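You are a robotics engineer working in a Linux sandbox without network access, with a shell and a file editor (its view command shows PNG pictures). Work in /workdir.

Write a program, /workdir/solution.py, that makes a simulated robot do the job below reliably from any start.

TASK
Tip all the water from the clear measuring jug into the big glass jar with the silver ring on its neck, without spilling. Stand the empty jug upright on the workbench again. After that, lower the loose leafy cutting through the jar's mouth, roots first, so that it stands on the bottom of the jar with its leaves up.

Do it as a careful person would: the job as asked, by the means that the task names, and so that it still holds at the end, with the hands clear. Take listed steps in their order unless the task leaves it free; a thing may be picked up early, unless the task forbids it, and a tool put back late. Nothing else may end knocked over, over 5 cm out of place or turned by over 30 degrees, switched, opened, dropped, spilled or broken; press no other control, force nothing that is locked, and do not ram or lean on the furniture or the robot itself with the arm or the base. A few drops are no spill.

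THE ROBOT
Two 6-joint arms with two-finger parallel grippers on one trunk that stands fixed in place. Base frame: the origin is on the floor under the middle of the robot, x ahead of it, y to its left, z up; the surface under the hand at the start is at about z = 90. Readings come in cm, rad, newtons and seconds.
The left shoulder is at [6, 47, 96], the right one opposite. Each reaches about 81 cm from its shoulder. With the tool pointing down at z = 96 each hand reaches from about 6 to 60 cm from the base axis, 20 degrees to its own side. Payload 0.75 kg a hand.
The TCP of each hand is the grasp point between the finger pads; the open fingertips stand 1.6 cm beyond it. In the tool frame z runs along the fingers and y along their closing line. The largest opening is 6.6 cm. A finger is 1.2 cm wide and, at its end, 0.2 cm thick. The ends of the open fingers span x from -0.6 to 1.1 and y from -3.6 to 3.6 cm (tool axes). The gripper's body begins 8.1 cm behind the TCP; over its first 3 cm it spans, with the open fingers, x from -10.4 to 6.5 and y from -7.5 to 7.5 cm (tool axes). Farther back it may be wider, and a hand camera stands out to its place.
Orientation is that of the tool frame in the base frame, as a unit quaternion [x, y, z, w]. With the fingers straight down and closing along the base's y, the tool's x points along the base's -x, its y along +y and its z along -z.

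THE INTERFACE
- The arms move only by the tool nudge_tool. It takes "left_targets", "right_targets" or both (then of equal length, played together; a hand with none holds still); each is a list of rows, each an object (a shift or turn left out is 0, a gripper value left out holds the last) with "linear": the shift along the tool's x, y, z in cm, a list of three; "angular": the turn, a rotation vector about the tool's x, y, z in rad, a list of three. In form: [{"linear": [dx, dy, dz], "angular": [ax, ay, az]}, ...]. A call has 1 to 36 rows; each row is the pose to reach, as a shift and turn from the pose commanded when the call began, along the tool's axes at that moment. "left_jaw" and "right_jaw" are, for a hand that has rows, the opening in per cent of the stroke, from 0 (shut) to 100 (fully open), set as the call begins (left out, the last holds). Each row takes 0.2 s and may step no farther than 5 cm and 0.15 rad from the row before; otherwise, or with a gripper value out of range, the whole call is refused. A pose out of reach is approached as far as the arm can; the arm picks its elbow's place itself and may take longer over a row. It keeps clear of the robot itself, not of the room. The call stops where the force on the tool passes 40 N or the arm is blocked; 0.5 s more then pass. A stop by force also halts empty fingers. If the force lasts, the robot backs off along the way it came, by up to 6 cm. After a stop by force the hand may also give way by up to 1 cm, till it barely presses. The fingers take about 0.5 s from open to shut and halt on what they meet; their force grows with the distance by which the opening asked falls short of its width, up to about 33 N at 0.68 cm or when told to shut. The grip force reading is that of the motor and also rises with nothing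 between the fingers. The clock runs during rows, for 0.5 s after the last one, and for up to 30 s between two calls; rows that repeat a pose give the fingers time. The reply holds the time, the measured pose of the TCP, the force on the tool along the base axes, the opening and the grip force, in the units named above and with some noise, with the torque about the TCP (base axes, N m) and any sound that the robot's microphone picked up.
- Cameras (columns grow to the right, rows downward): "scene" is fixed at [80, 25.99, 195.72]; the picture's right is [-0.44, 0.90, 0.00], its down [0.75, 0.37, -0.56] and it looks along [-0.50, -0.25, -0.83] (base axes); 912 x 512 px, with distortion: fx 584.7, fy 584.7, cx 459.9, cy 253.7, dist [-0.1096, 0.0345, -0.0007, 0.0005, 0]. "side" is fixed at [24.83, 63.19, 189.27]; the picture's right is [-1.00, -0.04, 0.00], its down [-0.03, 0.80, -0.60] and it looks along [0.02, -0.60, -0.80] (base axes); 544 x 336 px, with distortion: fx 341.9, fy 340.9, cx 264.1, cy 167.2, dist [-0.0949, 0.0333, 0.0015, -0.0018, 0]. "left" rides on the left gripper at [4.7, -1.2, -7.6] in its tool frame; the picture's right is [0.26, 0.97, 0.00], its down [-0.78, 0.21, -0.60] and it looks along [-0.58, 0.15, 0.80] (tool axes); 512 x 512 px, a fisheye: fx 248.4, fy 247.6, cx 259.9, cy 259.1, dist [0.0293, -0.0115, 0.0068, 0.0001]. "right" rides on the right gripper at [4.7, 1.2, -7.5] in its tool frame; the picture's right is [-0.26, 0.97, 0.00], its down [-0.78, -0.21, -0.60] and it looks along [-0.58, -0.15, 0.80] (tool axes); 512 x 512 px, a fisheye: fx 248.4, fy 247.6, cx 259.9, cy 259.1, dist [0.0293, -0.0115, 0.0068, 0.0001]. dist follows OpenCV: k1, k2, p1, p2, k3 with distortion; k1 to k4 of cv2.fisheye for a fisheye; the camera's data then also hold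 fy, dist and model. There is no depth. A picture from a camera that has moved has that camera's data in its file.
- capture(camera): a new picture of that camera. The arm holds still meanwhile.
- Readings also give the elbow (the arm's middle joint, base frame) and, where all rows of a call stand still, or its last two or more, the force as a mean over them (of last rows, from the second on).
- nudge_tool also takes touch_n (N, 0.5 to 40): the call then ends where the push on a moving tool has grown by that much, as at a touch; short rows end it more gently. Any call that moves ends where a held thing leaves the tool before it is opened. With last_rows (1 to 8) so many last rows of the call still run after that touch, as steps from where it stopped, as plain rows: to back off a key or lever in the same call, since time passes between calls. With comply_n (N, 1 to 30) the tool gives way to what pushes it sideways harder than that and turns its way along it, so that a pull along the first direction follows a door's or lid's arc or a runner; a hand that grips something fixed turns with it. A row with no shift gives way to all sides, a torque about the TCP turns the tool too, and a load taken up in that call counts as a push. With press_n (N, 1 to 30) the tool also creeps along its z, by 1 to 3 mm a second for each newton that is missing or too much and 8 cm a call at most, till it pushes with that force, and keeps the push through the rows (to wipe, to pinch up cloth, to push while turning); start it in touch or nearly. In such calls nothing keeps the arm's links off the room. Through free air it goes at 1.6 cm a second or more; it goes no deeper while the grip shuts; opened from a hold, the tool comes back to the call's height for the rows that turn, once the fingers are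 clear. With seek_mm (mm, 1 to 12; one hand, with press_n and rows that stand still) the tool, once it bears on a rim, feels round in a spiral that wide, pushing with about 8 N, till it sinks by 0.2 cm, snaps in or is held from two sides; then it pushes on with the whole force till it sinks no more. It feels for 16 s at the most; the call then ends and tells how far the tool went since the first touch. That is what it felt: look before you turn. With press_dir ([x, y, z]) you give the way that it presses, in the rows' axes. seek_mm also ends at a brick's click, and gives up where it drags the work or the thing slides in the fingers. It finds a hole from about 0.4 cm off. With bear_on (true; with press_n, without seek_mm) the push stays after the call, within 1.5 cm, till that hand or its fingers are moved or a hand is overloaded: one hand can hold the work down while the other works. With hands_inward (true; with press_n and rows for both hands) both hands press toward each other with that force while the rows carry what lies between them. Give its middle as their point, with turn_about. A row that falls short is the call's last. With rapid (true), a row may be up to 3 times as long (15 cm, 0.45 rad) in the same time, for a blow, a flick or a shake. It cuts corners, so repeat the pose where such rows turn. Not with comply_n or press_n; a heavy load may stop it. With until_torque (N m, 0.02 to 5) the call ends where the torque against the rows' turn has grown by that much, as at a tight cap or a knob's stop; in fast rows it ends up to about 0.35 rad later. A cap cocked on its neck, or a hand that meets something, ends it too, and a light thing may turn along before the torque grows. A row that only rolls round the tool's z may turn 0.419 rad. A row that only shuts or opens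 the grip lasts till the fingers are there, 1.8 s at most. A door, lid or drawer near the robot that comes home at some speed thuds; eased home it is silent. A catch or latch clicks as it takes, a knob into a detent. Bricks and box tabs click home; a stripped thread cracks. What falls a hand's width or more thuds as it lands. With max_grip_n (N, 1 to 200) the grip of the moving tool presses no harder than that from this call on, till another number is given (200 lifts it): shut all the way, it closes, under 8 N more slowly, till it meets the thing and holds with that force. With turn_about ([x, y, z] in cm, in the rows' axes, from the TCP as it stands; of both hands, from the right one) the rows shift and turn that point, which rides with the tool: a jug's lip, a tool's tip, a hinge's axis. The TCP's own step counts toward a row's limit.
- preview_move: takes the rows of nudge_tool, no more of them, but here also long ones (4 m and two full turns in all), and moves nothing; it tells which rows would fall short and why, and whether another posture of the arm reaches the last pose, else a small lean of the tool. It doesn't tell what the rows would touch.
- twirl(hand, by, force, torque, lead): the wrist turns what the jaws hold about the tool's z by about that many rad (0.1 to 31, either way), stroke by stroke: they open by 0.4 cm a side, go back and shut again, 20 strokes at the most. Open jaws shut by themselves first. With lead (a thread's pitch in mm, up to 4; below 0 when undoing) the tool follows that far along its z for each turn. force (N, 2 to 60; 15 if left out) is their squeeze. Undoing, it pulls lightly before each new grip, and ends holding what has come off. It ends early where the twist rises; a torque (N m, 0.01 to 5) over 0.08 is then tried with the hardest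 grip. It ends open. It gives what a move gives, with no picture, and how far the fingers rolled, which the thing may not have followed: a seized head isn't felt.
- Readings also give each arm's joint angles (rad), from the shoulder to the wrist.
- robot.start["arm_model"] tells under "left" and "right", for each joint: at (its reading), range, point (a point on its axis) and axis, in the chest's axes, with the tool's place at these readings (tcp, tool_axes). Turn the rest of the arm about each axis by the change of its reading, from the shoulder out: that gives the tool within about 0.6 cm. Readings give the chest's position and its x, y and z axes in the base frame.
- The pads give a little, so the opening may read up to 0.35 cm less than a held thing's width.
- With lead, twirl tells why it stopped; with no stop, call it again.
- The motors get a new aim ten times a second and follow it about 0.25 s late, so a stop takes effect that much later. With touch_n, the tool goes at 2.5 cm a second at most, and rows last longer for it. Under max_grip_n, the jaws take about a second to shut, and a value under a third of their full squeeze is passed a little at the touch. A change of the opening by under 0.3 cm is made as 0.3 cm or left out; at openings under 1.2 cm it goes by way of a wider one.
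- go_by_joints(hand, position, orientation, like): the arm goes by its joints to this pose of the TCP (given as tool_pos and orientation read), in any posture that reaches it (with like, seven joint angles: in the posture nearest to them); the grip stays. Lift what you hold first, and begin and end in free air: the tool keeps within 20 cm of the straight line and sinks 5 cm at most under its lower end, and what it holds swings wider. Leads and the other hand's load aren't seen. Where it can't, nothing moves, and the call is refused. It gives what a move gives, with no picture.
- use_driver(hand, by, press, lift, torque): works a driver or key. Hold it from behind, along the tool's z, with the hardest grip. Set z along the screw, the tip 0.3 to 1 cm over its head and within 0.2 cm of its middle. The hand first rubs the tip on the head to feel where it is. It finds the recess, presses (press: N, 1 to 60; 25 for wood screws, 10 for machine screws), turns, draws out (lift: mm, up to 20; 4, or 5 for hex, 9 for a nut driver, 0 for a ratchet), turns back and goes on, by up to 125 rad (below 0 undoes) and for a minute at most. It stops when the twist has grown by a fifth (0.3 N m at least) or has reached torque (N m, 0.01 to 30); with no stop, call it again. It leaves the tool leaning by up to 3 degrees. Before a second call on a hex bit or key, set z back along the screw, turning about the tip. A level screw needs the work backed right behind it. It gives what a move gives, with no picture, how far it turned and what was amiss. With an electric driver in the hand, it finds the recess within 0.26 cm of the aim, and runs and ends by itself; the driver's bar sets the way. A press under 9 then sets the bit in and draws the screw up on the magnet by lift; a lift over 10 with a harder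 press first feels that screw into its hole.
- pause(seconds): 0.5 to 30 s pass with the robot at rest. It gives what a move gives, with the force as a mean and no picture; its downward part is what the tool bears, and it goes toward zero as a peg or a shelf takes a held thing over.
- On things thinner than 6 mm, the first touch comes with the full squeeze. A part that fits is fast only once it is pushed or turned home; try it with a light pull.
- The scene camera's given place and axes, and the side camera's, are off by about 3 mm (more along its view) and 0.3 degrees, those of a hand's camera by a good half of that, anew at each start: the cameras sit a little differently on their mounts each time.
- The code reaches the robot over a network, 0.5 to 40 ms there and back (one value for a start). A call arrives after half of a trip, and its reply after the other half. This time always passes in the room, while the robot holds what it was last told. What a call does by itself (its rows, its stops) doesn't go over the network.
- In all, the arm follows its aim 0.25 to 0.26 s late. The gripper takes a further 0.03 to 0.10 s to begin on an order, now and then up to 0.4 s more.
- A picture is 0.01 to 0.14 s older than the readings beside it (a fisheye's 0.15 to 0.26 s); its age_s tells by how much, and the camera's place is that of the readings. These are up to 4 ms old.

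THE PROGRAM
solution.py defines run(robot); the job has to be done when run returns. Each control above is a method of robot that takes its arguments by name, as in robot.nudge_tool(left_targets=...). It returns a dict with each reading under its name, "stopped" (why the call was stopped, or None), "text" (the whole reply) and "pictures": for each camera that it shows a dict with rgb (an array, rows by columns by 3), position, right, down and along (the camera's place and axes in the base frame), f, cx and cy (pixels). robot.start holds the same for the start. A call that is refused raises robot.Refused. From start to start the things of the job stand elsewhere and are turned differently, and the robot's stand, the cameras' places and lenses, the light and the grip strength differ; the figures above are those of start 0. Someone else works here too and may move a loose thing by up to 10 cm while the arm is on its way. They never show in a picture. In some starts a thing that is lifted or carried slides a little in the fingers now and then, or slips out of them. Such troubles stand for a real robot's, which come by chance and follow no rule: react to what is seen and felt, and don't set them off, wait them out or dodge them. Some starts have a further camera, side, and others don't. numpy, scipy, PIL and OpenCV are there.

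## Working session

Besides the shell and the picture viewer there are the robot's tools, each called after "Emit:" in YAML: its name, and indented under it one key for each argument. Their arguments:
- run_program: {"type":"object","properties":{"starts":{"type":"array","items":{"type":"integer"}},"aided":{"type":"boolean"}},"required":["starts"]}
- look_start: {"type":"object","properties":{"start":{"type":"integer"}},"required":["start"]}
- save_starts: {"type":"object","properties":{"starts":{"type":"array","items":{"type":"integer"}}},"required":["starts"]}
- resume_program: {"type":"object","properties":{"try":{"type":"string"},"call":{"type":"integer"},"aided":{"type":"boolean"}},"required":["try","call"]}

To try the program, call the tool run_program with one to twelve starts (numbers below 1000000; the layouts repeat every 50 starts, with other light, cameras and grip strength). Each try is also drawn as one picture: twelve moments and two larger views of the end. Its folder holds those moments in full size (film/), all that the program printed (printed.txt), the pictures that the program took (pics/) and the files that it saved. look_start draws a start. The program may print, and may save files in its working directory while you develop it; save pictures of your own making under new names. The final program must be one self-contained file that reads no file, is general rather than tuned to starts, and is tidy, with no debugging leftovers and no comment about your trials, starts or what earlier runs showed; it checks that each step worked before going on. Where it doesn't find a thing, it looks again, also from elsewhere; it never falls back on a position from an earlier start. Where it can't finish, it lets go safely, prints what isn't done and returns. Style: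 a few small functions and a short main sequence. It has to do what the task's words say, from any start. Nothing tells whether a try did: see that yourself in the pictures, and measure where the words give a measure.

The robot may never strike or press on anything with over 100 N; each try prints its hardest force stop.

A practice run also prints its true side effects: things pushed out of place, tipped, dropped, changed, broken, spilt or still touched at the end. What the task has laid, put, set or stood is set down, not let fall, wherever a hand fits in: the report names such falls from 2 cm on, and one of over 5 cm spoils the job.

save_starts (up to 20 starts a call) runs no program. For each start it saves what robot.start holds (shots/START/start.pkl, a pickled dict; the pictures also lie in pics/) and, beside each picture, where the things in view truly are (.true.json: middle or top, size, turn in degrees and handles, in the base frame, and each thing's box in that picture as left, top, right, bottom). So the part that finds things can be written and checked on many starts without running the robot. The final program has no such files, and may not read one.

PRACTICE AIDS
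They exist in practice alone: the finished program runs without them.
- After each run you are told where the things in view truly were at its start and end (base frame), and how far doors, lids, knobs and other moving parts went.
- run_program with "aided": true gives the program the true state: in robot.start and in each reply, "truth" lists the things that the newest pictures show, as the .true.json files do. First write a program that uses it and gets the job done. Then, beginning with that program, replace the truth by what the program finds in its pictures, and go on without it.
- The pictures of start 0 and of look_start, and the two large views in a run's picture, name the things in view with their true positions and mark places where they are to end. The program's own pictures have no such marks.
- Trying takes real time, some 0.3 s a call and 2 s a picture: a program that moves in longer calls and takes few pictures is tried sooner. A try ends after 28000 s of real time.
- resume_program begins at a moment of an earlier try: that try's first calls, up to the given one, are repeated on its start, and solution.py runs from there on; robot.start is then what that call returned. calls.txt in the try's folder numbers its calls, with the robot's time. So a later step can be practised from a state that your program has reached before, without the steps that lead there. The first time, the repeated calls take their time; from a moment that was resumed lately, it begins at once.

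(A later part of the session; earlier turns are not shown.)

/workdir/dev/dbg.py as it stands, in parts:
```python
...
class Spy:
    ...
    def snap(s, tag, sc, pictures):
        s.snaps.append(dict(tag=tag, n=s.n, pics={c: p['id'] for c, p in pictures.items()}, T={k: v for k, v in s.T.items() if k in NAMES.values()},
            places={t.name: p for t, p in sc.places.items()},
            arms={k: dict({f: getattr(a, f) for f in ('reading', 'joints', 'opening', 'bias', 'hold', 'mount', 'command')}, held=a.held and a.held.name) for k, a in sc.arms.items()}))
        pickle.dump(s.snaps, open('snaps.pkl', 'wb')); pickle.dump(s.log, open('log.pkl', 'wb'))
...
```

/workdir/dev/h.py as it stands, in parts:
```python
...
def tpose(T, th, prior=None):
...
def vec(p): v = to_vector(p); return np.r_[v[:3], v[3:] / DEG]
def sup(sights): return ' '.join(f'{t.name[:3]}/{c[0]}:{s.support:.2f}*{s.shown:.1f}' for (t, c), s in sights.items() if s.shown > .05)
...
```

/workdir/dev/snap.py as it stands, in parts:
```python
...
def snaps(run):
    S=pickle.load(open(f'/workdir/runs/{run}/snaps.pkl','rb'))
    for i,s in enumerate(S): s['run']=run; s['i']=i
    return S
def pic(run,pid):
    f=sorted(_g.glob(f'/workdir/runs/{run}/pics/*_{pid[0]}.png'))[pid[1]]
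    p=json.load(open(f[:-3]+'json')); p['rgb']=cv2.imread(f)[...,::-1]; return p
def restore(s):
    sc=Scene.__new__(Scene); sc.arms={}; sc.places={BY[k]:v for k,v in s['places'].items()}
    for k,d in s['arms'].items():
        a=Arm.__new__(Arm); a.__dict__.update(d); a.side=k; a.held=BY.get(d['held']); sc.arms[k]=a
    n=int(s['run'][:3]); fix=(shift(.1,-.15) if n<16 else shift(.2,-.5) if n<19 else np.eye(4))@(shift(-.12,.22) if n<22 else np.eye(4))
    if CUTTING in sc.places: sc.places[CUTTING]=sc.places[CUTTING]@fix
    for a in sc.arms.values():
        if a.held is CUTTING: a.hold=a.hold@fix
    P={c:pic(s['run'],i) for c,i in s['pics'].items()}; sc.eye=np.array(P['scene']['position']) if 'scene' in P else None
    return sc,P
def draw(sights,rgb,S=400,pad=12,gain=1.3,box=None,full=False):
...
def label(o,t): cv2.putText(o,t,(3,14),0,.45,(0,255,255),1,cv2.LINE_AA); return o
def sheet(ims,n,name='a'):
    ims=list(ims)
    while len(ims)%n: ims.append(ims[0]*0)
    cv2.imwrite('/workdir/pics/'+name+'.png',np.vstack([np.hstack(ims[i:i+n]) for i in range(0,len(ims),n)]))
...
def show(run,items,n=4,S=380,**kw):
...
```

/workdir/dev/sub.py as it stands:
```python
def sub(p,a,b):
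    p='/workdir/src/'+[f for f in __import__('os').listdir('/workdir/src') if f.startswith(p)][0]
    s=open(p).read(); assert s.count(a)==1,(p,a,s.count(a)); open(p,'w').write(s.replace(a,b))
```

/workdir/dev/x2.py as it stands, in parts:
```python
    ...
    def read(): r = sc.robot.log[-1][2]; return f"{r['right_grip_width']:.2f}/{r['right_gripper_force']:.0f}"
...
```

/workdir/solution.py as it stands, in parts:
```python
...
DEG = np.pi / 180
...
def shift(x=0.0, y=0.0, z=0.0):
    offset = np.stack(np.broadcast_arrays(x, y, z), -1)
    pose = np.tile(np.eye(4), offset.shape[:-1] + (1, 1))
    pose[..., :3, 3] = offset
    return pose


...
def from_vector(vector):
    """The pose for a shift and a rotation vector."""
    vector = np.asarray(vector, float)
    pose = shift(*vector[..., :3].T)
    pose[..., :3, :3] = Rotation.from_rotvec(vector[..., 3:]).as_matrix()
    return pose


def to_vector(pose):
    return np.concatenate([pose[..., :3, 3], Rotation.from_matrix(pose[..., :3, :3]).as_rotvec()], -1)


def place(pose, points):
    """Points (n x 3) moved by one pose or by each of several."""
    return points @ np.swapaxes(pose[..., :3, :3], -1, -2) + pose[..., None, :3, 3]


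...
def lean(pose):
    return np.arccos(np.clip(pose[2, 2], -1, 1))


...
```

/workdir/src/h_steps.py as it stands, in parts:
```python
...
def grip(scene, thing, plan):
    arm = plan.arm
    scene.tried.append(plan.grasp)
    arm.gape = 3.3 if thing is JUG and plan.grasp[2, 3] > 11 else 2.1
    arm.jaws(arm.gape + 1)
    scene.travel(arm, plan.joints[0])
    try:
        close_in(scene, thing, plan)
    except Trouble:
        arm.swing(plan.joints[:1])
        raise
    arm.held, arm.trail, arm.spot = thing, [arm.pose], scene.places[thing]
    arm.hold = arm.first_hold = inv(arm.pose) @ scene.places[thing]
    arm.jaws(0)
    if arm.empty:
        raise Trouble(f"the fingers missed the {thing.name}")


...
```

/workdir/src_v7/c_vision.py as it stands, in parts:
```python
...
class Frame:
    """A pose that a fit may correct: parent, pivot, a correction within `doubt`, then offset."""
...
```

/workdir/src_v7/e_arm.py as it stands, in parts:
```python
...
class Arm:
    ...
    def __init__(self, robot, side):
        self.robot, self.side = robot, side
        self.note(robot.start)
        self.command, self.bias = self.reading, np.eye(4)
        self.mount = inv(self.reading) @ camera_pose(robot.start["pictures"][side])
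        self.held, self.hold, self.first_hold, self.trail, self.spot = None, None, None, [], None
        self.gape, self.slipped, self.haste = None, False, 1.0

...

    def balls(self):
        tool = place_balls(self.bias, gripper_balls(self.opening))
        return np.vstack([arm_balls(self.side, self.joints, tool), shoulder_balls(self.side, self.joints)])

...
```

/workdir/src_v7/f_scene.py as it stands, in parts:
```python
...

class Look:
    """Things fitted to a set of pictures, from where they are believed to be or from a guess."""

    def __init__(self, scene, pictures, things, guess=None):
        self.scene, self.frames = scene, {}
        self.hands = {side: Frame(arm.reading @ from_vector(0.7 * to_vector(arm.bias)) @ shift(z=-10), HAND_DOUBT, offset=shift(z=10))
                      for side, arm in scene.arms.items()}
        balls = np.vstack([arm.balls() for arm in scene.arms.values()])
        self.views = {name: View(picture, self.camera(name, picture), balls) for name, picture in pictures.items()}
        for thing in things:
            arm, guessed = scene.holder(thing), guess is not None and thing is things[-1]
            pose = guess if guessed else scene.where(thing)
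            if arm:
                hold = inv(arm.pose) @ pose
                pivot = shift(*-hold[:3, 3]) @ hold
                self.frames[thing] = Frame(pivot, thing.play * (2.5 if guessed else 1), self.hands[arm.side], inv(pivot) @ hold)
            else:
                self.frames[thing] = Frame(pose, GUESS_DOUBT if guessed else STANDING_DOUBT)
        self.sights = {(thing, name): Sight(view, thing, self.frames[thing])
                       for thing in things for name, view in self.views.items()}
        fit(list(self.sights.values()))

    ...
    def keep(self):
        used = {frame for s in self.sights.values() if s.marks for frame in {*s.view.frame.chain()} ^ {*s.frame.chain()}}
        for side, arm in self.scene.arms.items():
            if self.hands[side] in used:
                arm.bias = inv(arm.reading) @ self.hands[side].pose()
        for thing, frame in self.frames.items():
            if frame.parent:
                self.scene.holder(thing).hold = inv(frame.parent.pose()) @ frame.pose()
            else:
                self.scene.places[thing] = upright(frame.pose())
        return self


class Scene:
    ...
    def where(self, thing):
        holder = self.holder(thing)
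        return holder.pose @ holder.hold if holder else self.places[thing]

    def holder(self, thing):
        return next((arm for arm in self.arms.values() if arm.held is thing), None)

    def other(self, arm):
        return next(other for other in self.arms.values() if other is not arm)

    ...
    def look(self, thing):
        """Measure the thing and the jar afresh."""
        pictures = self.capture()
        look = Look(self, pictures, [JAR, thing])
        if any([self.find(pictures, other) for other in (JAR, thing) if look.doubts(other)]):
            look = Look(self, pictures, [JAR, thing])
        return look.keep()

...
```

View /tmp/a.png

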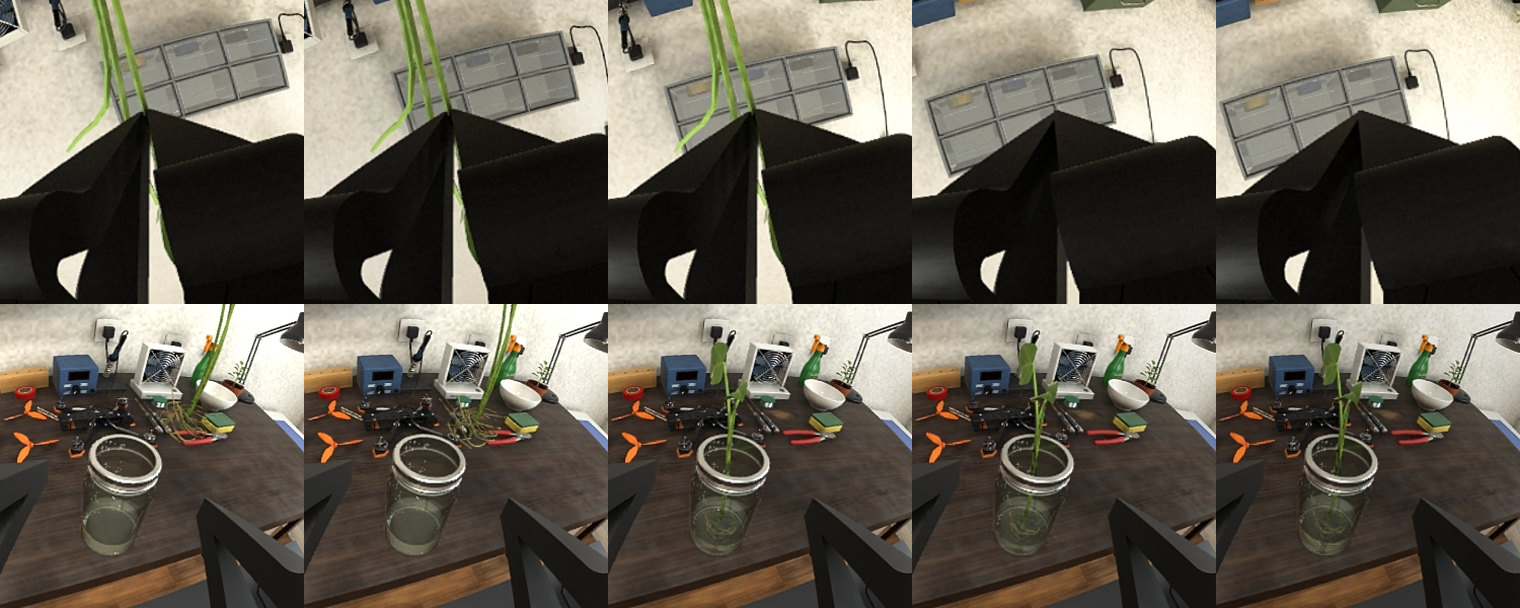

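```bash
cd /workdir; grep -E " pour( |>fetch )" runs/032_start63/log.txt | cut -c1-300; python dev/ol.py '032_*' | head -6;  python - <<'E'
exec(open('/workdir/dev/snap.py').read())
S=snaps('032_start63'); idx=[s['i'] for s in S if s['tag']=='pour']; print(idx)
show('032_start63',[(i,JUG,'slr') for i in idx[-4:-1]],n=3,S=400)
E
```

```text
5 n39 t77 pour>fetch jar/s:1.00*1.0 jar/r:0.79*1.0 jug/s:0.72*1.0 jug/l:0.95*0.2 jug/r:0.66*1.0 ev 2.5 | tilt 6 true [-14.95  25.3   19.13] err [ 0.1  -1.24  0.17] was [ 0.8  -2.52  1.33] rot [11.  2. -1.] w 0.67 b [ 1.  -0.5 -0.2 -1.3  2.9 -0.4]
6 n46 t90 pour>fetch jar/s:1.00*1.0 jar/r:0.83*1.0 jug/s:0.79*1.0 jug/l:0.89*0.2 jug/r:0.67*1.0 ev 2.6 | tilt 8 true [-14.88  24.02  19.49] err [-0.04  0.04  0.05] was [-0.24  0.05  0.06] rot [-0.  0. -2.] w 0.67 b [ 0.8 -0.3 -0.3 -1.8  1.7 -0.4]
7 n51 t96 pour>fetch jar/s:1.00*1.0 jar/l:0.03*0.8 jar/r:0.82*1.0 jug/s:0.84*1.0 jug/l:0.70*0.2 jug/r:0.67*1.0 ev 2.1 | tilt 6 true [-3.98 18.35 20.3 ] err [ 0.4   0.24 -0.3 ] was [0.27 0.06 0.09] rot [0. 2. 0.] w 0.67 b [ 0.  -0.1 -0.4 -2.3  1.1 -1.5]
7 n51 t96 pour>fetch jar/s:1.00*1.0 jar/l:0.08*0.8 jar/r:0.82*1.0 jug/s:0.82*0.9 jug/l:0.71*0.2 jug/r:0.64*1.0 ev 2.0 | tilt 6 true [-3.95 18.29 20.3 ] err [ 0.23  0.3  -0.18] was [ 0.29  0.03 -0.37] rot [-0.  1. -0.] w 0.67 b [ 0.6 -0.  -0.2 -3.3  4.4 -1.5]
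8 n56 t115 pour>fetch jar/s:0.98*1.0 jar/r:0.97*1.0 jug/s:0.79*0.9 jug/l:0.72*0.2 jug/r:0.68*1.0 ev 1.5 | tilt 12 true [ 5.51  6.61 19.98] err [-0.32  0.13  0.  ] was [-0.16  0.51 -0.21] rot [ 0.  0. -1.] w 0.67 b [ 0.5 -0.4 -0.6 -0.2  3.6  1.6]
8 n56 t115 pour>fetch jar/s:0.98*1.0 jar/r:0.97*1.0 jug/s:0.69*0.9 jug/l:0.81*0.2 jug/r:0.72*0.9 ev 1.4 | tilt 12 true [ 5.56  6.58 19.98] err [-0.5   0.19  0.02] was [-0.28  0.01 -0.02] rot [-0.  0. -2.] w 0.67 b [ 0.6 -0.4 -0.6 -0.6  4.2  1.9]
9 n63 t136 pour jar/s:1.00*1.0 jar/r:0.98*1.0 jug/s:0.81*0.9 jug/l:0.84*0.2 jug/r:0.57*1.0 ev 1.5 | tilt 22 true [ 4.18  5.3  20.98] err [-0.17 -0.01  0.03] was [-0.38  0.03 -0.04] rot [ 1.  0. -1.] w 0.67 b [ 0.4 -0.2 -0.4 -1.2  2.1  0.9]
9 n63 t136 pour jar/s:1.00*1.0 jar/r:0.98*1.0 jug/s:0.80*0.9 jug/l:0.78*0.2 jug/r:0.61*1.0 ev 1.5 | tilt 22 true [ 4.33  5.2  20.98] err [-0.3  -0.17  0.22] was [-0.57  0.09  0.02] rot [-1.  0.  0.] w 0.67 b [ 0.2 -0.2 -0.3 -1.7  0.4  0.6]
10 n70 t152 pour jar/s:1.00*1.0 jar/r:0.98*1.0 jug/s:0.76*0.6 jug/l:0.89*0.2 jug/r:0.61*0.9 ev 1.5 | tilt 35 true [ 2.59  3.77 21.36] err [-0.27  0.18 -0.09] was [ 0.03 -0.28  0.26] rot [-0.  1. -1.] w 0.67 b [ 0.7 -0.2 -0.2 -0.6  2.   0.4]
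11 n77 t159 pour jar/s:1.00*1.0 jar/r:0.99*1.0 jug/s:0.77*0.6 jug/l:0.84*0.2 jug/r:0.64*0.9 ev 1.4 | tilt 46 true [ 1.48  1.18 22.1 ] err [ 0.26  0.3  -0.61] was [-0.18  0.35 -0.49] rot [ 1. -1. -0.] w 0.64 b [ 0.8 -0.  -0.2 -1.2  3.3  1. ]
12 n84 t167 pour jar/s:1.00*1.0 jar/r:1.00*1.0 jug/s:0.73*0.6 jug/l:0.76*0.2 jug/r:0.77*0.9 ev 1.4 | tilt 55 true [ 0.41  0.63 21.81] err [-0.16  0.72 -0.4 ] was [-0.05  0.09 -0.44] rot [ 5. -2. -2.] w 0.64 b [ 0.9  0.3 -0.5 -1.1  6.5  3.1]
13 n89 t172 pour jar/s:0.99*1.0 jar/r:1.00*1.0 jug/s:0.82*0.6 jug/l:0.48*0.2 jug/r:0.63*1.0 ev 1.4 | tilt 54 true [ 1.46 -0.13 21.38] err [-0.57  0.66 -0.51] was [-0.63  1.56 -0.7 ] rot [-5.  2. -1.] w 0.64 b [ 1.3  0.7 -0.9 -0.2  9.8 -3.7]
13 n89 t172 pour jar/s:1.00*1.0 jar/r:0.99*1.0 jug/s:0.81*0.7 jug/l:0.52*0.2 jug/r:0.60*1.0 ev 1.4 | tilt 54 true [ 0.98  0.2  21.37] err [-0.26  0.27 -0.21] was [-0.19  0.23 -0.53] rot [-1.  2. -1.] w 0.64 b [ 1.3  0.9 -1.  -0.4  9.7 -3.1]
14 n94 t187 pour jar/s:1.00*1.0 jar/r:1.00*1.0 jug/s:0.49*0.6 jug/l:0.46*0.3 jug/r:0.67*1.0 ev 1.3 | tilt 58 true [ 0.54  1.23 22.02] err [-0.23  0.98 -0.34] was [-0.17 -0.34 -0.14] rot [ 5. -0. -7.] w 0.64 b [ 0.6  0.5 -0.7  1.6  7.3 -1. ]
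14 n94 t187 pour jar/s:1.00*1.0 jar/r:1.00*1.0 jug/s:0.35*0.5 jug/l:0.43*0.3 jug/r:0.66*1.0 ev 0.9 | tilt 58 true [ 1.06  0.91 22.02] err [-0.69  1.92 -0.66] was [-0.68  1.59 -0.42] rot [-3. -3. -8.] w 0.64 b [-0.2  0.4 -0.8  1.   2.9  0.8]
15 n107 t220 pour jar/s:1.00*0.8 jar/r:0.74*1.0 jug/s:0.09*0.7 jug/l:0.83*0.3 jug/r:0.65*1.0 ev 0.6 | tilt 99 true [ 1.05 -0.86 20.57] err [-0.45  0.59  1.3 ] was [ 0.1   1.88 -0.08] rot [ 0.  0. -5.] w 0.64 b [ 0.4  1.5 -0.6 -3.9  3.2  0.8]
63 l (-1.2 -1.1  0.7 -2) (-1.5 -1.3  0.1 -3) | 46: (-0.0 -0.2  0.1)
65 l (-0.0 -0.0 -0.1  2) (-0.7  0.3  1.1  0) | 46: (-0.3  0.4 -0.1)
66 r (-0.2 -0.4  0.0  0) (-1.0 -0.2 -0.1 -3) | 46: (-0.3 -0.3 -0.3)
67 l (-0.1 -0.1  0.2 -2) (-0.4 -0.3  0.1 -3) | 46: (-0.2  0.1  0.3)
68 l (-0.1 -0.1  0.1  1) (-0.8  0.0  1.0 -0) | 46: (-0.3 -0.3  0.3)
69 l (-0.0  0.3 -0.2 -0) (-0.3 -0.7 -0.4 -2) | 46: (-0.2  0.1  0.0)
[9, 10, 11, 12, 13, 14, 15]/workdir/dev/ol.py:18: RuntimeWarning: Mean of empty slice.
  A=np.array(A); print('mean\n',A.mean(0),'\nstd\n',A.std(0),'\navg of both std\n',A.mean(1).std(0))
numpy/_core/_methods.py:144: RuntimeWarning: invalid value encountered in scalar divide
  ret = ret.dtype.type(ret / rcount)
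numpy/_core/_methods.py:222: RuntimeWarning: Degrees of freedom <= 0 for slice
  ret = _var(a, axis=axis, dtype=dtype, out=out, ddof=ddof,
numpy/_core/_methods.py:180: RuntimeWarning: invalid value encountered in divide
  arrmean = um.true_divide(arrmean, div, out=arrmean,
numpy/_core/_methods.py:214: RuntimeWarning: invalid value encountered in scalar divide
  ret = ret.dtype.type(ret / rcount)
Traceback (most recent call last):
  File "/workdir/dev/ol.py", line 18, in <module>
    A=np.array(A); print('mean\n',A.mean(0),'\nstd\n',A.std(0),'\navg of both std\n',A.mean(1).std(0))
                                                                                     ~~~~~~^^^
numpy.exceptions.AxisError: axis 1 is out of bounds for array of dimension 1
```

View /workdir/pics/a.png

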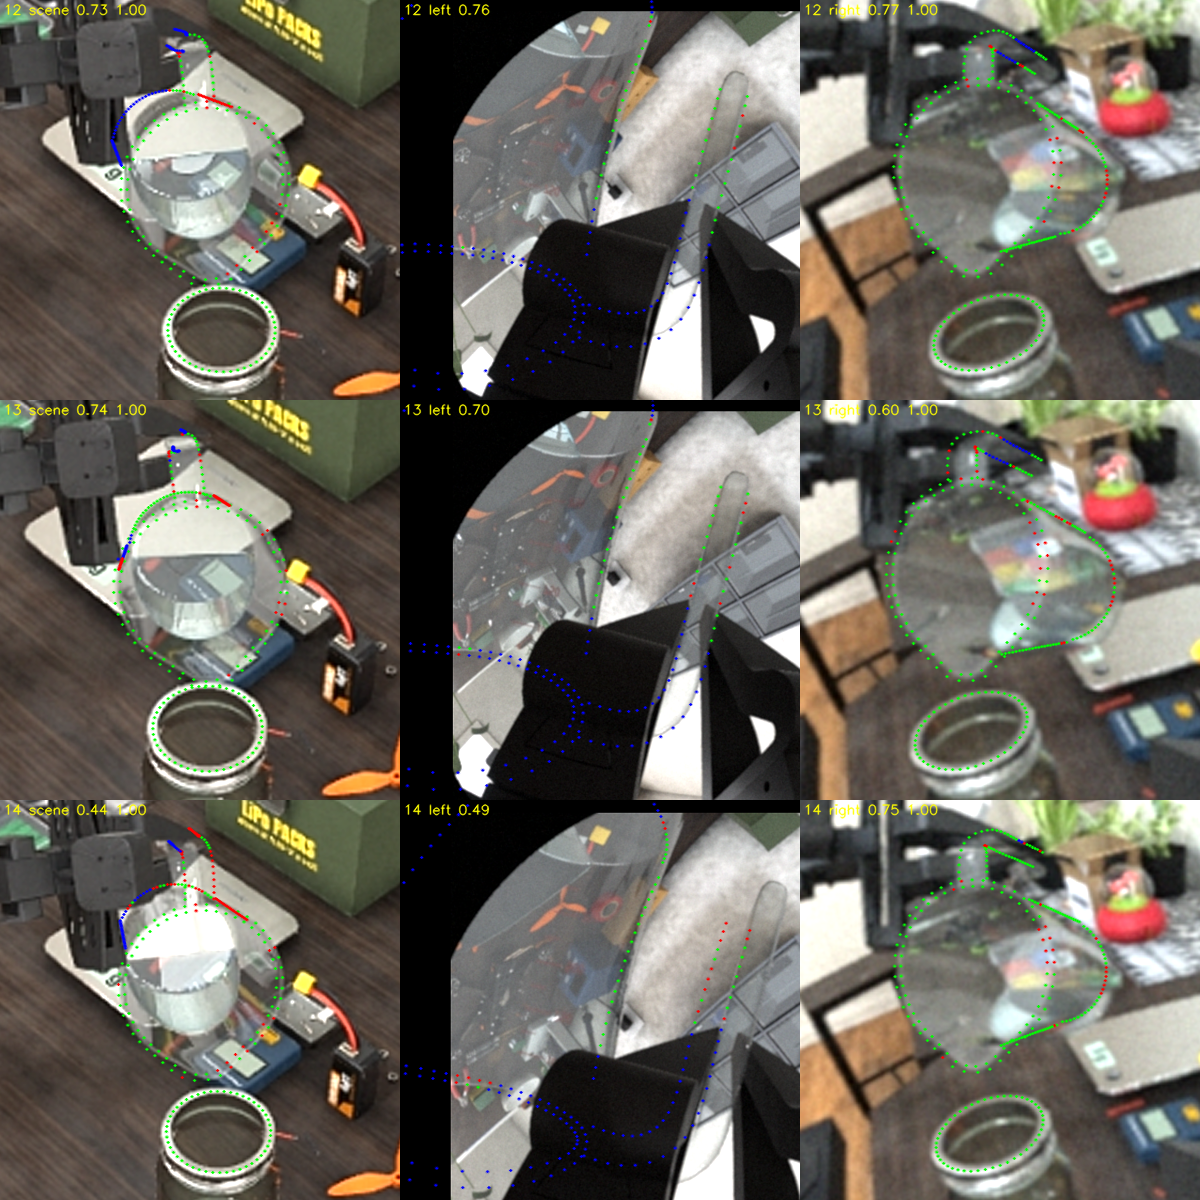

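```bash
cd /workdir; cp solution.py /tmp/x.py; python - <<'E'
exec(open('dev/sub.py').read())
sub('f','''        self.hands = {side: Frame(arm.reading @ from_vector(0.7 * to_vector(arm.bias)) @ shift(z=-10), HAND_DOUBT, offset=shift(z=10))
                      for side, arm in scene.arms.items()}
''','''        self.hands = {side: hand_frame(arm, 1 if guess is not None else arm.novelty()) for side, arm in scene.arms.items()}
''')
sub('f','''class Look:
''','''def hand_frame(arm, novelty):
    """The tool's true pose. The more novel the arm's posture, the less its last measured bias tells."""
    pose = arm.reading @ from_vector((1 - 0.3 * novelty) * to_vector(arm.bias))
    return Frame(pose @ shift(z=-10), np.multiply(HAND_DOUBT, TIGHT + (1 - TIGHT) * novelty), offset=shift(z=10))


TIGHT, SPAN, FIRM = 0.3, 1.0, 0.35


class Look:
''')
sub('f','thing.play * (2.5 if guessed else 1)','thing.play * (2.5 if guessed else max(FIRM, 0.6 ** arm.looks))')
sub('f','''                arm.bias = inv(arm.reading) @ self.hands[side].pose()
''','''                arm.bias, arm.measured = inv(arm.reading) @ self.hands[side].pose(), arm.joints
''')
sub('f','''                self.scene.holder(thing).hold = inv(frame.parent.pose()) @ frame.pose()
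''','''                self.scene.holder(thing).hold = inv(frame.parent.pose()) @ frame.pose()
                self.scene.holder(thing).looks += 1
''')
sub('e','''    def balls(self):''','''    def novelty(self):
        return min(np.max(abs(self.joints - self.measured)) / SPAN, 1)

    def balls(self):''')
sub('e','''self.command, self.bias = self.reading, np.eye(4)''','''self.command, self.bias, self.measured, self.looks = self.reading, np.eye(4), np.inf, 0''')
sub('h','''    arm.hold = arm.first_hold =''','''    arm.looks = 0
    arm.hold = arm.first_hold =''')
s=open('dev/snap.py').read().replace("a.side=k;","a.side=k; a.measured=np.inf; a.looks=0;"); open('dev/snap.py','w').write(s)
E
cat > dev/seq.py <<'E'
exec(open('/workdir/dev/snap.py').read())
import time
# seq.py name 'python overrides' : replay the looks at the held jug in order
name=sys.argv[1]; exec(sys.argv[2]); OUT={}
for run in sorted(os.path.basename(d) for pat in (sys.argv[3:] or ['02[35]_*','032_*','024_*']) for d in _g.glob('/workdir/runs/'+pat)):
    P=[s for s in snaps(run) if s['tag'] in('pour','pour>fetch') and any(a['held']=='jug' for a in s['arms'].values())]
    sc,_=restore(P[0]); sc.places[JAR]=P[-1]['places']['jar']; arm=sc.holder(JUG); rows=[]
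    for s in P:
        for k,a in sc.arms.items():
            for f in 'reading','joints','opening': setattr(a,f,s['arms'][k][f])
        pics={c:pic(run,i) for c,i in s['pics'].items()}; sc.capture=lambda:pics
        a=s['arms'][arm.side]; tr=tpose(s['T'],JUG,a['reading']@a['bias']@a['hold']); t=time.process_time()
        L=sc.look(JUG); est=sc.where(JUG)
        e=(place(est,LIP[None])[0]-sc.places[JAR][:3,3])-(place(tr,LIP[None])[0]-tpose(s['T'],JAR)[:3,3])
        rows.append([lean(tr)/DEG,*e,norm(vec(inv(tr)@est)[3:]),time.process_time()-t,L.sights[JUG,arm.side].support,L.sights[JUG,'scene'].support,L.sights[JUG,sc.other(arm).side].support])
    OUT[run]=np.array(rows)
pickle.dump(OUT,open(f'/tmp/seq_{name}.pkl','wb'))
E
cat > dev/seqr.py <<'E'
import pickle,sys,numpy as np
np.set_printoptions(precision=2,suppress=True,linewidth=200)
for n in sys.argv[1:]:
    O=pickle.load(open(f'/tmp/seq_{n}.pkl','rb')); A=np.vstack(list(O.values())); R=np.concatenate([[k]*len(v) for k,v in O.items()]); print(n,'slow looks',(A[:,5]>6).sum(),'of',len(A),'mean t %.1f'%A[:,5].mean())
    for lo,hi in (0,17),(17,40),(40,63),(63,90),(90,120):
        m=(A[:,0]>lo)&(A[:,0]<=hi); e=np.linalg.norm(A[m,1:4],axis=1); o=np.argsort(-e)[:3]
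        if m.any(): print('  ',lo,hi,'rms %.2f rot %.1f max %.1f'%(np.sqrt((e**2).mean()),np.sqrt((A[m,4]**2).mean()),A[m,4].max()),'own %.2f'%A[m,6].mean(),[(R[m][i][1:3]+'/'+R[m][i][9:],float(e[i].round(1))) for i in o])
E
(python dev/seq.py base 'TIGHT=1;SPAN=1e-9;FIRM=1' &  python dev/seq.py t1 'pass'; wait) 2>&1 | tail; python dev/seqr.py base t1
```

```text
Still running in the background as job /tmp/bash_jobs.1000/4a435d91eb90 (pid 9441).
```

```bash
cat /tmp/bash_jobs.1000/4a435d91eb90/stdout /tmp/bash_jobs.1000/4a435d91eb90/stderr
```

```text
base slow looks 64 of 291 mean t 3.4
   0 17 rms 0.68 rot 4.0 max 23.1 own 0.80 [('23/27', 2.8), ('25/57', 1.7), ('25/54', 1.6)]
   17 40 rms 0.67 rot 4.5 max 14.2 own 0.80 [('32/67', 1.9), ('32/68', 1.8), ('32/67', 1.7)]
   40 63 rms 0.60 rot 3.3 max 11.0 own 0.82 [('25/56', 1.6), ('25/61', 1.3), ('25/76', 1.2)]
   63 90 rms 0.63 rot 3.3 max 10.4 own 0.78 [('25/59', 1.8), ('25/56', 1.3), ('25/61', 1.3)]
   90 120 rms 0.77 rot 2.5 max 5.2 own 0.76 [('25/59', 2.1), ('24/51', 1.9), ('32/63', 1.6)]
t1 slow looks 89 of 291 mean t 3.5
   0 17 rms 0.72 rot 3.9 max 23.1 own 0.77 [('23/27', 2.8), ('25/52', 2.7), ('25/57', 1.7)]
   17 40 rms 0.46 rot 2.6 max 13.1 own 0.76 [('25/63', 1.5), ('23/62', 1.0), ('25/76', 1.0)]
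   40 63 rms 0.58 rot 2.7 max 6.3 own 0.78 [('23/27', 1.8), ('32/63', 1.2), ('25/76', 1.1)]
   63 90 rms 0.47 rot 2.3 max 5.6 own 0.74 [('25/76', 0.9), ('25/76', 0.8), ('25/59', 0.8)]
   90 120 rms 0.47 rot 2.2 max 5.2 own 0.73 [('25/52', 1.0), ('32/65', 0.8), ('23/24', 0.7)]
```

```bash
cd /workdir; grep -E " pour( |>fetch )" runs/032_start67/log.txt | cut -c1-260; python - <<'E'
import pickle,numpy as np
np.set_printoptions(precision=2,suppress=True,linewidth=200)
for n in 'base','t1':
    O=pickle.load(open(f'/tmp/seq_{n}.pkl','rb')); print(O['032_start67'])
E
```

```text
5 n43 t81 pour>fetch jar/s:1.00*1.0 jar/r:0.54*1.0 jug/s:0.87*1.0 jug/l:0.82*0.3 jug/r:0.45*0.6 ev 2.1 | tilt 6 true [-2.32 36.25 17.61] err [-0.22 -0.28 -0.12] was [-0.49 -1.25  1.79] rot [0. 1. 1.] w 0.94 b [-0.8 -0.3  0.4 -2.4 -3.4  0.7]
6 n50 t93 pour>fetch jar/s:1.00*1.0 jar/r:1.00*1.0 jug/s:0.89*1.0 jug/l:0.81*0.3 jug/r:0.47*0.7 ev 2.3 | tilt 6 true [-2.44 36.18 17.89] err [-0.07 -0.26 -0.3 ] was [-0.06 -0.43 -0.17] rot [ 0. -0.  0.] w 0.94 b [-0.7 -0.2  0.4 -0.7 -3.3  2.2]
7 n55 t101 pour>fetch jar/s:1.00*1.0 jar/l:0.00*0.1 jar/r:1.00*1.0 jug/s:0.91*1.0 jug/l:0.80*0.3 jug/r:0.74*1.0 ev 2.7 | tilt 6 true [-18.24  20.18  21.11] err [-0.29 -0.5  -0.21] was [-0.14 -0.97  0.01] rot [-1.  1.  2.] w 0.94 b [-0.6  0.2  0.7 -0.1 -3.3  2.
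8 n60 t108 pour>fetch jar/s:1.00*1.0 jar/r:1.00*1.0 jug/s:0.66*1.0 jug/l:0.87*0.3 jug/r:0.62*0.5 ev 1.9 | tilt 8 true [-6.99 -4.57 20.23] err [ 0.26 -0.08  0.1 ] was [-0.19 -0.88  0.17] rot [-3.  1.  1.] w 0.94 b [ 0.2  1.3  0.5 -3.  -1.4  2.5]
9 n67 t116 pour jar/s:0.97*1.0 jar/l:0.00*0.2 jar/r:1.00*1.0 jug/s:0.73*1.0 jug/l:0.79*0.3 jug/r:0.75*0.6 ev 2.1 | tilt 22 true [-5.23 -4.39 21.28] err [-0.13  0.03 -0.18] was [-0.19  0.12  0.11] rot [0. 0. 1.] w 0.94 b [ 0.4  1.3  0.4 -1.7 -0.4  4.4]
10 n74 t123 pour jar/s:1.00*1.0 jar/l:0.52*0.4 jar/r:0.99*1.0 jug/s:0.79*0.9 jug/l:0.87*0.3 jug/r:0.58*0.7 ev 1.6 | tilt 34 true [-3.2  -2.27 21.6 ] err [ 0.    0.09 -0.15] was [ 0.02  0.06 -0.06] rot [-1. -1.  1.] w 0.94 b [ 0.1  1.4  0.4 -2.6  0.2  2. ]
11 n81 t130 pour jar/s:1.00*1.0 jar/l:0.94*0.3 jar/r:1.00*1.0 jug/s:0.82*0.7 jug/l:0.77*0.3 jug/r:0.46*0.7 ev 1.0 | tilt 46 true [-1.57 -1.55 21.46] err [-0.21  0.05 -0.22] was [0.28 0.54 0.07] rot [ 1. -3.  1.] w 0.94 b [ 0.1  0.9  0.3 -1.3 -1.1  0.5]
12 n88 t137 pour jar/s:1.00*1.0 jar/l:0.00*0.2 jar/r:0.95*1.0 jug/s:0.85*0.7 jug/l:0.76*0.3 jug/r:0.58*0.8 ev 1.0 | tilt 53 true [-0.73 -1.02 21.52] err [-0.   -0.18 -0.21] was [-0.43 -0.13 -0.26] rot [-0. -2.  0.] w 0.94 b [ 0.2  1.1  0.2 -1.5 -1.3  1.2]
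13 n101 t160 pour jar/s:1.00*1.0 jar/l:0.00*0.1 jar/r:0.82*1.0 jug/s:0.82*0.6 jug/l:0.72*0.3 jug/r:0.62*0.9 ev 1.3 | tilt 99 true [-0.87 -0.17 21.05] err [ 0.37 -0.21  0.23] was [-0.25 -0.73 -0.09] rot [-1.  1. -2.] w 0.92 b [ 0.3  1.1  0.3 -3.6 -0.   2.2]
[[ 5.95 -0.27 -0.33 -0.12  1.4   1.15  0.77  0.89  0.45]
 [ 6.05 -0.11 -0.29 -0.3   0.7   1.18  0.86  0.89  0.51]
 [ 6.03 -0.34 -0.51 -0.21  2.1   1.98  0.74  0.93  0.7 ]
 [ 8.2   0.46 -0.43  0.03  5.99  1.41  0.81  0.61  0.6 ]
 [22.01  0.72 -1.52  0.   13.63 12.05  0.53  0.75  0.63]
 [33.96  0.7  -1.71 -0.32 14.17 11.37  0.56  0.78  0.51]
 [45.97  0.52 -1.06 -0.    9.68  1.39  0.89  0.78  0.47]
 [52.98  0.37 -0.92 -0.24  6.73  1.46  0.79  0.81  0.55]
 [98.84  0.46 -0.16  0.13  4.31  1.78  0.77  0.79  0.53]]
[[ 5.95 -0.27 -0.33 -0.12  1.4   1.2   0.77  0.89  0.45]
 [ 6.05 -0.11 -0.25 -0.24  0.52  0.9   0.92  0.93  0.49]
 [ 6.03 -0.27 -0.5  -0.23  1.81  0.91  0.76  0.91  0.72]
 [ 8.2   0.15 -0.07  0.09  2.79  0.93  0.76  0.69  0.57]
 [22.01 -0.17  0.01 -0.14  1.24  9.54  0.7   0.7   0.74]
 [33.96  0.06 -0.07  0.04  1.04  7.09  0.71  0.8   0.51]
 [45.97 -0.34  0.16 -0.29  2.11  0.85  0.82  0.83  0.49]
 [52.98 -0.11 -0.33 -0.33  2.44  0.82  0.72  0.79  0.55]
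 [98.84  0.15 -0.07 -0.01  2.67  0.93  0.73  0.79  0.55]]
```

```bash
cd /workdir; python - <<'E'
import pickle,numpy as np
np.set_printoptions(precision=2,suppress=True,linewidth=200)
O=pickle.load(open(f'/tmp/seq_t1.pkl','rb'))
for k,v in O.items():
    print(k[1:3],k[9:],' '.join('%.1f/%d%s(%d)'%(np.linalg.norm(r[1:4]),round(r[4]),'*' if r[5]>4 else '',r[6]*10) for r in v if r[0]<63))
E
```

```text
23 23 0.3/2*(7) 0.3/2(7) 0.7/6*(6) 0.2/2*(4) 0.3/1(7) 0.7/3*(4) 0.2/2*(8) 0.3/2(7)
23 24 1.1/4(9) 0.1/1(8) 0.4/1*(6) 0.5/1(7) 0.6/3*(6) 0.4/3(7) 0.6/3(7) 0.6/3(8)
23 25 0.5/2*(6) 0.4/1*(5) 0.2/1*(5) 0.2/2*(5) 0.3/1*(5) 0.4/2*(5) 0.5/4*(6) 0.3/2*(6)
23 27 2.8/23(7) 0.3/1(7) 0.2/1(7) 0.5/2(8) 0.4/1(7) 0.2/1(8) 0.1/1(9) 1.8/3(7)
23 28 0.5/2(8) 0.3/2(8) 0.2/2(7) 0.4/1*(7) 0.2/2(8) 0.1/0(9) 0.3/1(8) 0.5/1(8)
23 53 1.2/1(7) 0.6/1(7) 0.2/1*(8) 0.3/3(8) 0.2/1(7) 0.3/3(8) 0.5/4*(6) 0.7/5(7)
23 62 0.6/1*(7) 0.3/1*(7) 0.4/1(7) 0.2/2(7) 0.4/5*(8) 1.0/3(8) 0.7/5*(5) 0.5/2*(7)
23 71 0.8/5(8) 0.2/1(8) 0.3/1(8) 0.1/1*(7) 0.1/1*(6) 0.5/1(7) 0.7/4(9) 0.2/2(8)
24 51 0.5/3(7) 0.2/1(7) 0.7/4(8) 0.4/2*(6)
24 55 0.4/1*(5) 0.4/1*(6) 0.5/1*(4) 0.8/2*(6)
24 58 0.5/1(7) 0.3/1(8) 0.2/1(8) 0.2/1(7)
24 64 0.5/3(9) 0.4/3(8) 0.9/5(8) 0.4/3(9)
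25 50 0.2/2(8) 0.3/1(7) 0.3/2(7) 0.2/0(7) 0.2/1(7) 0.2/1(7) 0.2/2(8) 0.3/2*(7)
25 52 0.6/1(7) 0.3/1(7) 2.7/5*(6) 0.3/2*(6) 0.3/1(7) 0.5/2(8) 0.5/1*(6) 0.5/1*(5)
25 54 1.6/2(7) 0.2/1*(6) 0.4/1*(6) 0.5/2*(7) 0.5/3*(8) 0.4/2(7) 0.6/1*(6) 0.3/1*(5)
25 56 0.6/2(9) 0.7/1(9) 0.1/1(8) 0.4/1(9) 0.5/2(8) 0.1/0(7) 0.1/2(8) 0.3/2(9)
25 57 1.7/13(9) 0.7/5(8) 0.1/3(7) 0.6/5(7) 0.2/3(8) 0.5/3(7) 0.3/1(9) 0.3/1(8)
25 59 0.4/5(9) 0.6/3(8) 0.6/3*(4) 0.1/3*(4) 0.3/2*(4) 0.3/2*(8) 0.4/2(8) 0.6/3*(6)
25 60 0.8/3(9) 0.9/3(9) 0.1/1(8) 0.1/1(9) 0.4/1(9) 0.3/1(8) 0.1/2(7) 0.4/2*(6)
25 61 0.3/0(9) 0.4/1(8) 1.3/4(8) 0.5/3(8) 0.2/1(7) 0.4/1(7) 0.7/1(9) 0.5/2(8)
25 63 0.4/3(8) 0.2/1(8) 0.5/3*(5) 1.6/14*(4) 1.5/13*(4) 0.7/3*(6) 0.3/2*(8) 0.7/4(8)
25 76 0.8/2(8) 0.5/0(7) 0.8/3(7) 0.6/2(7) 0.6/2*(5) 1.0/3*(6) 0.9/4*(4) 1.1/4*(6)
32 63 1.4/11(8) 0.2/1(9) 0.5/1*(5) 0.4/2*(7) 0.1/1*(6) 0.3/1(8) 0.6/1*(8) 0.8/6*(7) 1.2/4*(6) 0.5/5(7)
32 65 1.2/2(8) 0.5/1(7) 0.3/1*(5) 0.6/4*(7) 0.5/3(8) 0.2/1(7) 0.3/1*(7) 0.1/2(7) 0.2/2(7) 0.2/2(8) 0.7/4*(7)
32 66 0.3/1(8) 0.3/1(9) 0.2/2(8) 0.5/2(8) 0.3/1(7) 0.5/1(7) 0.8/3(8) 0.2/2(9) 0.4/1(8) 0.4/2(7)
32 67 0.4/1(7) 0.4/1(9) 0.6/2(7) 0.2/3(7) 0.2/1*(7) 0.1/1*(7) 0.5/2(8) 0.5/2(7)
32 68 0.4/3(9) 0.2/1(9) 0.3/2(8) 0.1/1(8) 0.3/4(8) 0.2/1(7) 0.4/1(8) 0.2/1(9) 0.4/1(8) 0.5/1(9) 0.3/0*(9) 0.4/1(8)
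32 69 0.8/3(7) 0.4/1(7) 1.4/2*(6) 0.2/1*(5) 0.4/2*(6) 0.5/2*(7) 0.7/4(7) 0.4/3(7)
```

```bash
cd /workdir; cat >> dev/seqr.py <<'E'
    if len(sys.argv)==2:
        for k,v in O.items(): print(k[1:3],k[9:],' '.join('%.1f/%d%s(%d%d%d)'%(np.linalg.norm(r[1:4]),round(r[4]),'*' if r[5]>4 else '',*np.clip(r[6:9]*10,0,9)) for r in v if r[0]<63))
E
(python dev/seq.py t2 'Look.doubts=lambda s,t:False' &  python dev/seq.py t3 'Look.doubts=lambda s,t:False;FIRM=.6;TIGHT=.2'; wait) 2>&1 | tail; python dev/seqr.py t3 t1 | head -6; python dev/seqr.py t2
```

```text
t3 slow looks 0 of 291 mean t 1.0
   0 17 rms 0.62 rot 3.6 max 23.1 own 0.78 [('23/27', 2.8), ('25/57', 1.7), ('25/54', 1.6)]
   17 40 rms 0.43 rot 2.0 max 4.4 own 0.78 [('23/62', 1.2), ('23/62', 1.1), ('25/76', 0.9)]
   40 63 rms 0.57 rot 2.6 max 7.5 own 0.79 [('32/63', 1.9), ('32/63', 1.3), ('25/63', 1.0)]
   63 90 rms 0.49 rot 2.3 max 5.5 own 0.78 [('24/51', 1.0), ('23/53', 1.0), ('24/55', 0.8)]
   90 120 rms 0.56 rot 2.5 max 4.9 own 0.77 [('24/51', 0.9), ('23/27', 0.9), ('32/65', 0.8)]
t2 slow looks 0 of 291 mean t 1.0
   0 17 rms 0.70 rot 3.7 max 23.1 own 0.77 [('23/27', 2.8), ('25/52', 2.7), ('25/57', 1.7)]
   17 40 rms 0.38 rot 1.8 max 4.0 own 0.76 [('25/76', 0.9), ('32/66', 0.8), ('23/62', 0.7)]
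   40 63 rms 0.51 rot 2.3 max 5.6 own 0.78 [('23/27', 1.8), ('32/63', 1.0), ('32/63', 1.0)]
   63 90 rms 0.48 rot 2.3 max 6.0 own 0.77 [('25/76', 1.0), ('23/28', 0.9), ('25/52', 0.8)]
   90 120 rms 0.47 rot 2.1 max 4.7 own 0.75 [('32/65', 0.9), ('25/59', 0.9), ('25/52', 0.7)]
23 23 0.2/1(686) 0.3/2(678) 0.7/5(676) 0.3/1(876) 0.2/1(586) 0.6/4(767) 0.1/2(766) 0.4/3(766)
23 24 1.1/4(976) 0.1/1(876) 0.1/1(666) 0.3/0(675) 0.5/2(776) 0.4/1(995) 0.7/2(895) 0.6/2(786)
23 25 0.3/1(684) 0.5/2(586) 0.2/1(477) 0.2/2(476) 0.3/1(577) 0.5/2(567) 0.3/3(577) 0.1/1(788)
23 27 2.8/23(773) 0.3/1(786) 0.2/1(788) 0.5/2(886) 0.4/1(787) 0.2/1(886) 0.1/1(976) 1.8/3(706)
23 28 0.5/2(886) 0.3/2(876) 0.2/2(786) 0.3/1(676) 0.1/1(786) 0.2/0(765) 0.3/2(786) 0.1/1(786)
23 53 1.2/1(776) 0.6/1(774) 0.1/2(677) 0.3/3(877) 0.4/1(777) 0.4/3(865) 0.6/3(775) 0.7/4(676)
23 62 0.5/1(697) 0.5/1(798) 0.4/1(697) 0.2/3(786) 0.4/3(786) 0.7/2(767) 0.6/2(767) 0.3/1(866)
23 71 0.8/5(887) 0.2/1(876) 0.3/1(866) 0.1/1(675) 0.2/1(676) 0.3/1(766) 0.6/2(867) 0.4/2(857)
24 51 0.5/3(786) 0.2/1(784) 0.7/4(874) 0.4/2(673)
24 55 0.4/1(586) 0.3/1(487) 0.7/2(566) 0.6/2(565)
24 58 0.5/1(787) 0.3/1(877) 0.2/1(895) 0.2/1(785)
24 64 0.5/3(985) 0.4/3(886) 0.9/5(897) 0.4/3(985)
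25 50 0.2/2(886) 0.3/1(785) 0.3/2(787) 0.2/0(786) 0.2/1(786) 0.2/1(768) 0.2/2(868) 0.3/2(757)
25 52 0.6/1(791) 0.3/1(797) 2.7/5(618) 0.1/2(588) 0.1/1(685) 0.4/1(976) 0.2/1(656) 0.4/2(756)
25 54 1.6/2(784) 1.2/1(674) 0.2/1(678) 0.5/3(766) 0.3/2(676) 0.1/1(765) 0.3/2(566) 0.2/1(756)
25 56 0.6/2(983) 0.7/1(984) 0.1/1(877) 0.4/1(985) 0.5/2(886) 0.1/0(776) 0.1/2(877) 0.3/2(966)
25 57 1.7/13(967) 0.7/5(875) 0.1/3(786) 0.6/5(786) 0.2/3(885) 0.5/3(776) 0.3/1(977) 0.3/1(885)
25 59 0.4/5(984) 0.6/3(886) 1.1/4(686) 0.1/1(674) 0.1/1(775) 0.2/1(877) 0.5/2(965) 0.4/2(865)
25 60 0.8/3(993) 0.9/3(994) 0.1/1(877) 0.1/1(985) 0.4/1(985) 0.3/1(885) 0.1/2(785) 0.4/2(655)
25 61 0.3/0(981) 0.4/1(892) 1.3/4(876) 0.5/3(885) 0.2/1(776) 0.4/1(775) 0.7/1(983) 0.5/2(864)
25 63 0.4/3(876) 0.2/1(886) 0.4/3(571) 0.2/2(676) 0.2/1(576) 0.4/1(776) 0.4/2(876) 0.8/4(766)
25 76 0.7/2(869) 0.4/0(776) 0.7/2(796) 0.7/2(786) 0.5/2(676) 0.9/4(655) 0.2/2(576) 0.4/1(684)
32 63 1.4/11(876) 0.2/1(976) 0.2/1(687) 0.5/3(566) 0.2/1(686) 0.5/2(876) 0.2/1(886) 0.5/2(677) 1.0/6(576) 1.0/5(767)
32 65 1.2/2(874) 0.5/1(777) 0.2/1(577) 0.4/3(685) 0.4/3(676) 0.2/1(786) 0.3/1(786) 0.1/1(877) 0.2/1(856) 0.2/1(775) 0.3/2(765)
32 66 0.3/1(888) 0.3/1(989) 0.2/2(888) 0.5/2(886) 0.3/1(776) 0.5/1(787) 0.8/3(886) 0.2/2(966) 0.4/1(865) 0.4/2(775)
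32 67 0.4/1(784) 0.4/1(994) 0.6/2(797) 0.2/3(765) 0.2/1(667) 0.2/1(785) 0.2/2(885) 0.4/2(685)
32 68 0.4/3(963) 0.2/1(996) 0.3/2(877) 0.1/1(856) 0.3/4(876) 0.2/1(777) 0.4/1(877) 0.2/1(967) 0.4/1(866) 0.5/1(976) 0.3/0(987) 0.4/1(885)
32 69 0.8/3(798) 0.4/1(795) 1.1/2(675) 0.2/1(577) 0.4/2(687) 0.0/1(686) 0.2/2(786) 0.3/3(877)
```

```bash
cd /workdir; cat > dev/seq1.py <<'E'
exec(open('/workdir/dev/snap.py').read())
# seq1.py 'overrides' run:k ... : draw the k-th tracked look
exec(sys.argv[1]); ims=[]
for item in sys.argv[2:]:
    run,k=item.split(':')
    P=[s for s in snaps(run) if s['tag'] in('pour','pour>fetch') and any(a['held']=='jug' for a in s['arms'].values())]
    sc,_=restore(P[0]); sc.places[JAR]=P[-1]['places']['jar']; arm=sc.holder(JUG)
    for s in P[:int(k)+1]:
        for kk,a in sc.arms.items():
            for f in 'reading','joints','opening': setattr(a,f,s['arms'][kk][f])
        pics={c:pic(run,i) for c,i in s['pics'].items()}; sc.capture=lambda:pics
        a=s['arms'][arm.side]; tr=tpose(s['T'],JUG,a['reading']@a['bias']@a['hold']); was=sc.where(JUG)
        L=sc.look(JUG); est=sc.where(JUG)
    print(item,sup(L.sights),'err',place(est,LIP[None])[0]-place(tr,LIP[None])[0],'was',place(was,LIP[None])[0]-place(tr,LIP[None])[0],'jar',(sc.places[JAR]-tpose(s['T'],JAR))[:2,3],{k:f.error.round(1) for k,f in L.hands.items()},L.frames[JUG].error.round(1))
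    for c in 'scene','left','right':
        X=[L.sights[JUG,c]]+([L.sights[JAR,c]] if L.sights[JAR,c].shown>.5 else [])
        ims.append(label(draw(X,pics[c]['rgb'],380),f"{item} {c} "+' '.join(f'{x.support:.2f}' for x in X)))
sheet(ims,3)
E
python dev/seq1.py 'Look.doubts=lambda s,t:False' 023_start27:7 025_start52:2 032_start63:8
```

```text
023_start27:7 jar/s:0.96*1.0 jar/l:0.99*0.3 jar/r:0.98*1.0 jug/s:0.02*0.4 jug/l:0.73*0.2 jug/r:0.61*0.8 err [-0.2  1.  -1.2] was [ 0.12  0.17 -0.25] jar [ 0.16 -0.28] {'left': array([ 0.4,  1.4, -1. , -1.1, -0.6, -1.4]), 'right': array([-0.6,  0. ,  0.1,  0.2, -0.4,  0. ])} [ 0.  -0.9 -0.8 -1.5  0.9 -1.8]
025_start52:2 jar/s:1.00*1.0 jar/l:0.02*0.8 jar/r:1.00*1.0 jug/s:0.15*0.8 jug/l:0.69*0.2 jug/r:0.89*1.0 err [ 1.12  1.81 -1.71] was [ 0.23  0.72 -0.29] jar [ 0.49 -0.21] {'left': array([ 0.6, -0.5, -1. , -2.3,  0.8, -1.1]), 'right': array([-0.1,  0.3, -0.3, -1. , -0.3,  0.7])} [-0.4  0.7  0.  -0.2 -0.6  0.2]
032_start63:8 jar/s:1.00*1.0 jar/r:1.00*1.0 jug/s:0.78*0.7 jug/l:0.56*0.2 jug/r:0.61*0.9 err [-1.14  0.45 -0.41] was [-1.19  0.52 -0.43] jar [-0.62 -0.29] {'left': array([-0.7,  0.4, -0.3, -0.3, -1.1, -0.4]), 'right': array([ 0.1,  0.2,  0.6,  0.4, -0.2,  0.1])} [-0.9 -0.2 -0.3 -0.3 -1.1 -0.2]
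```

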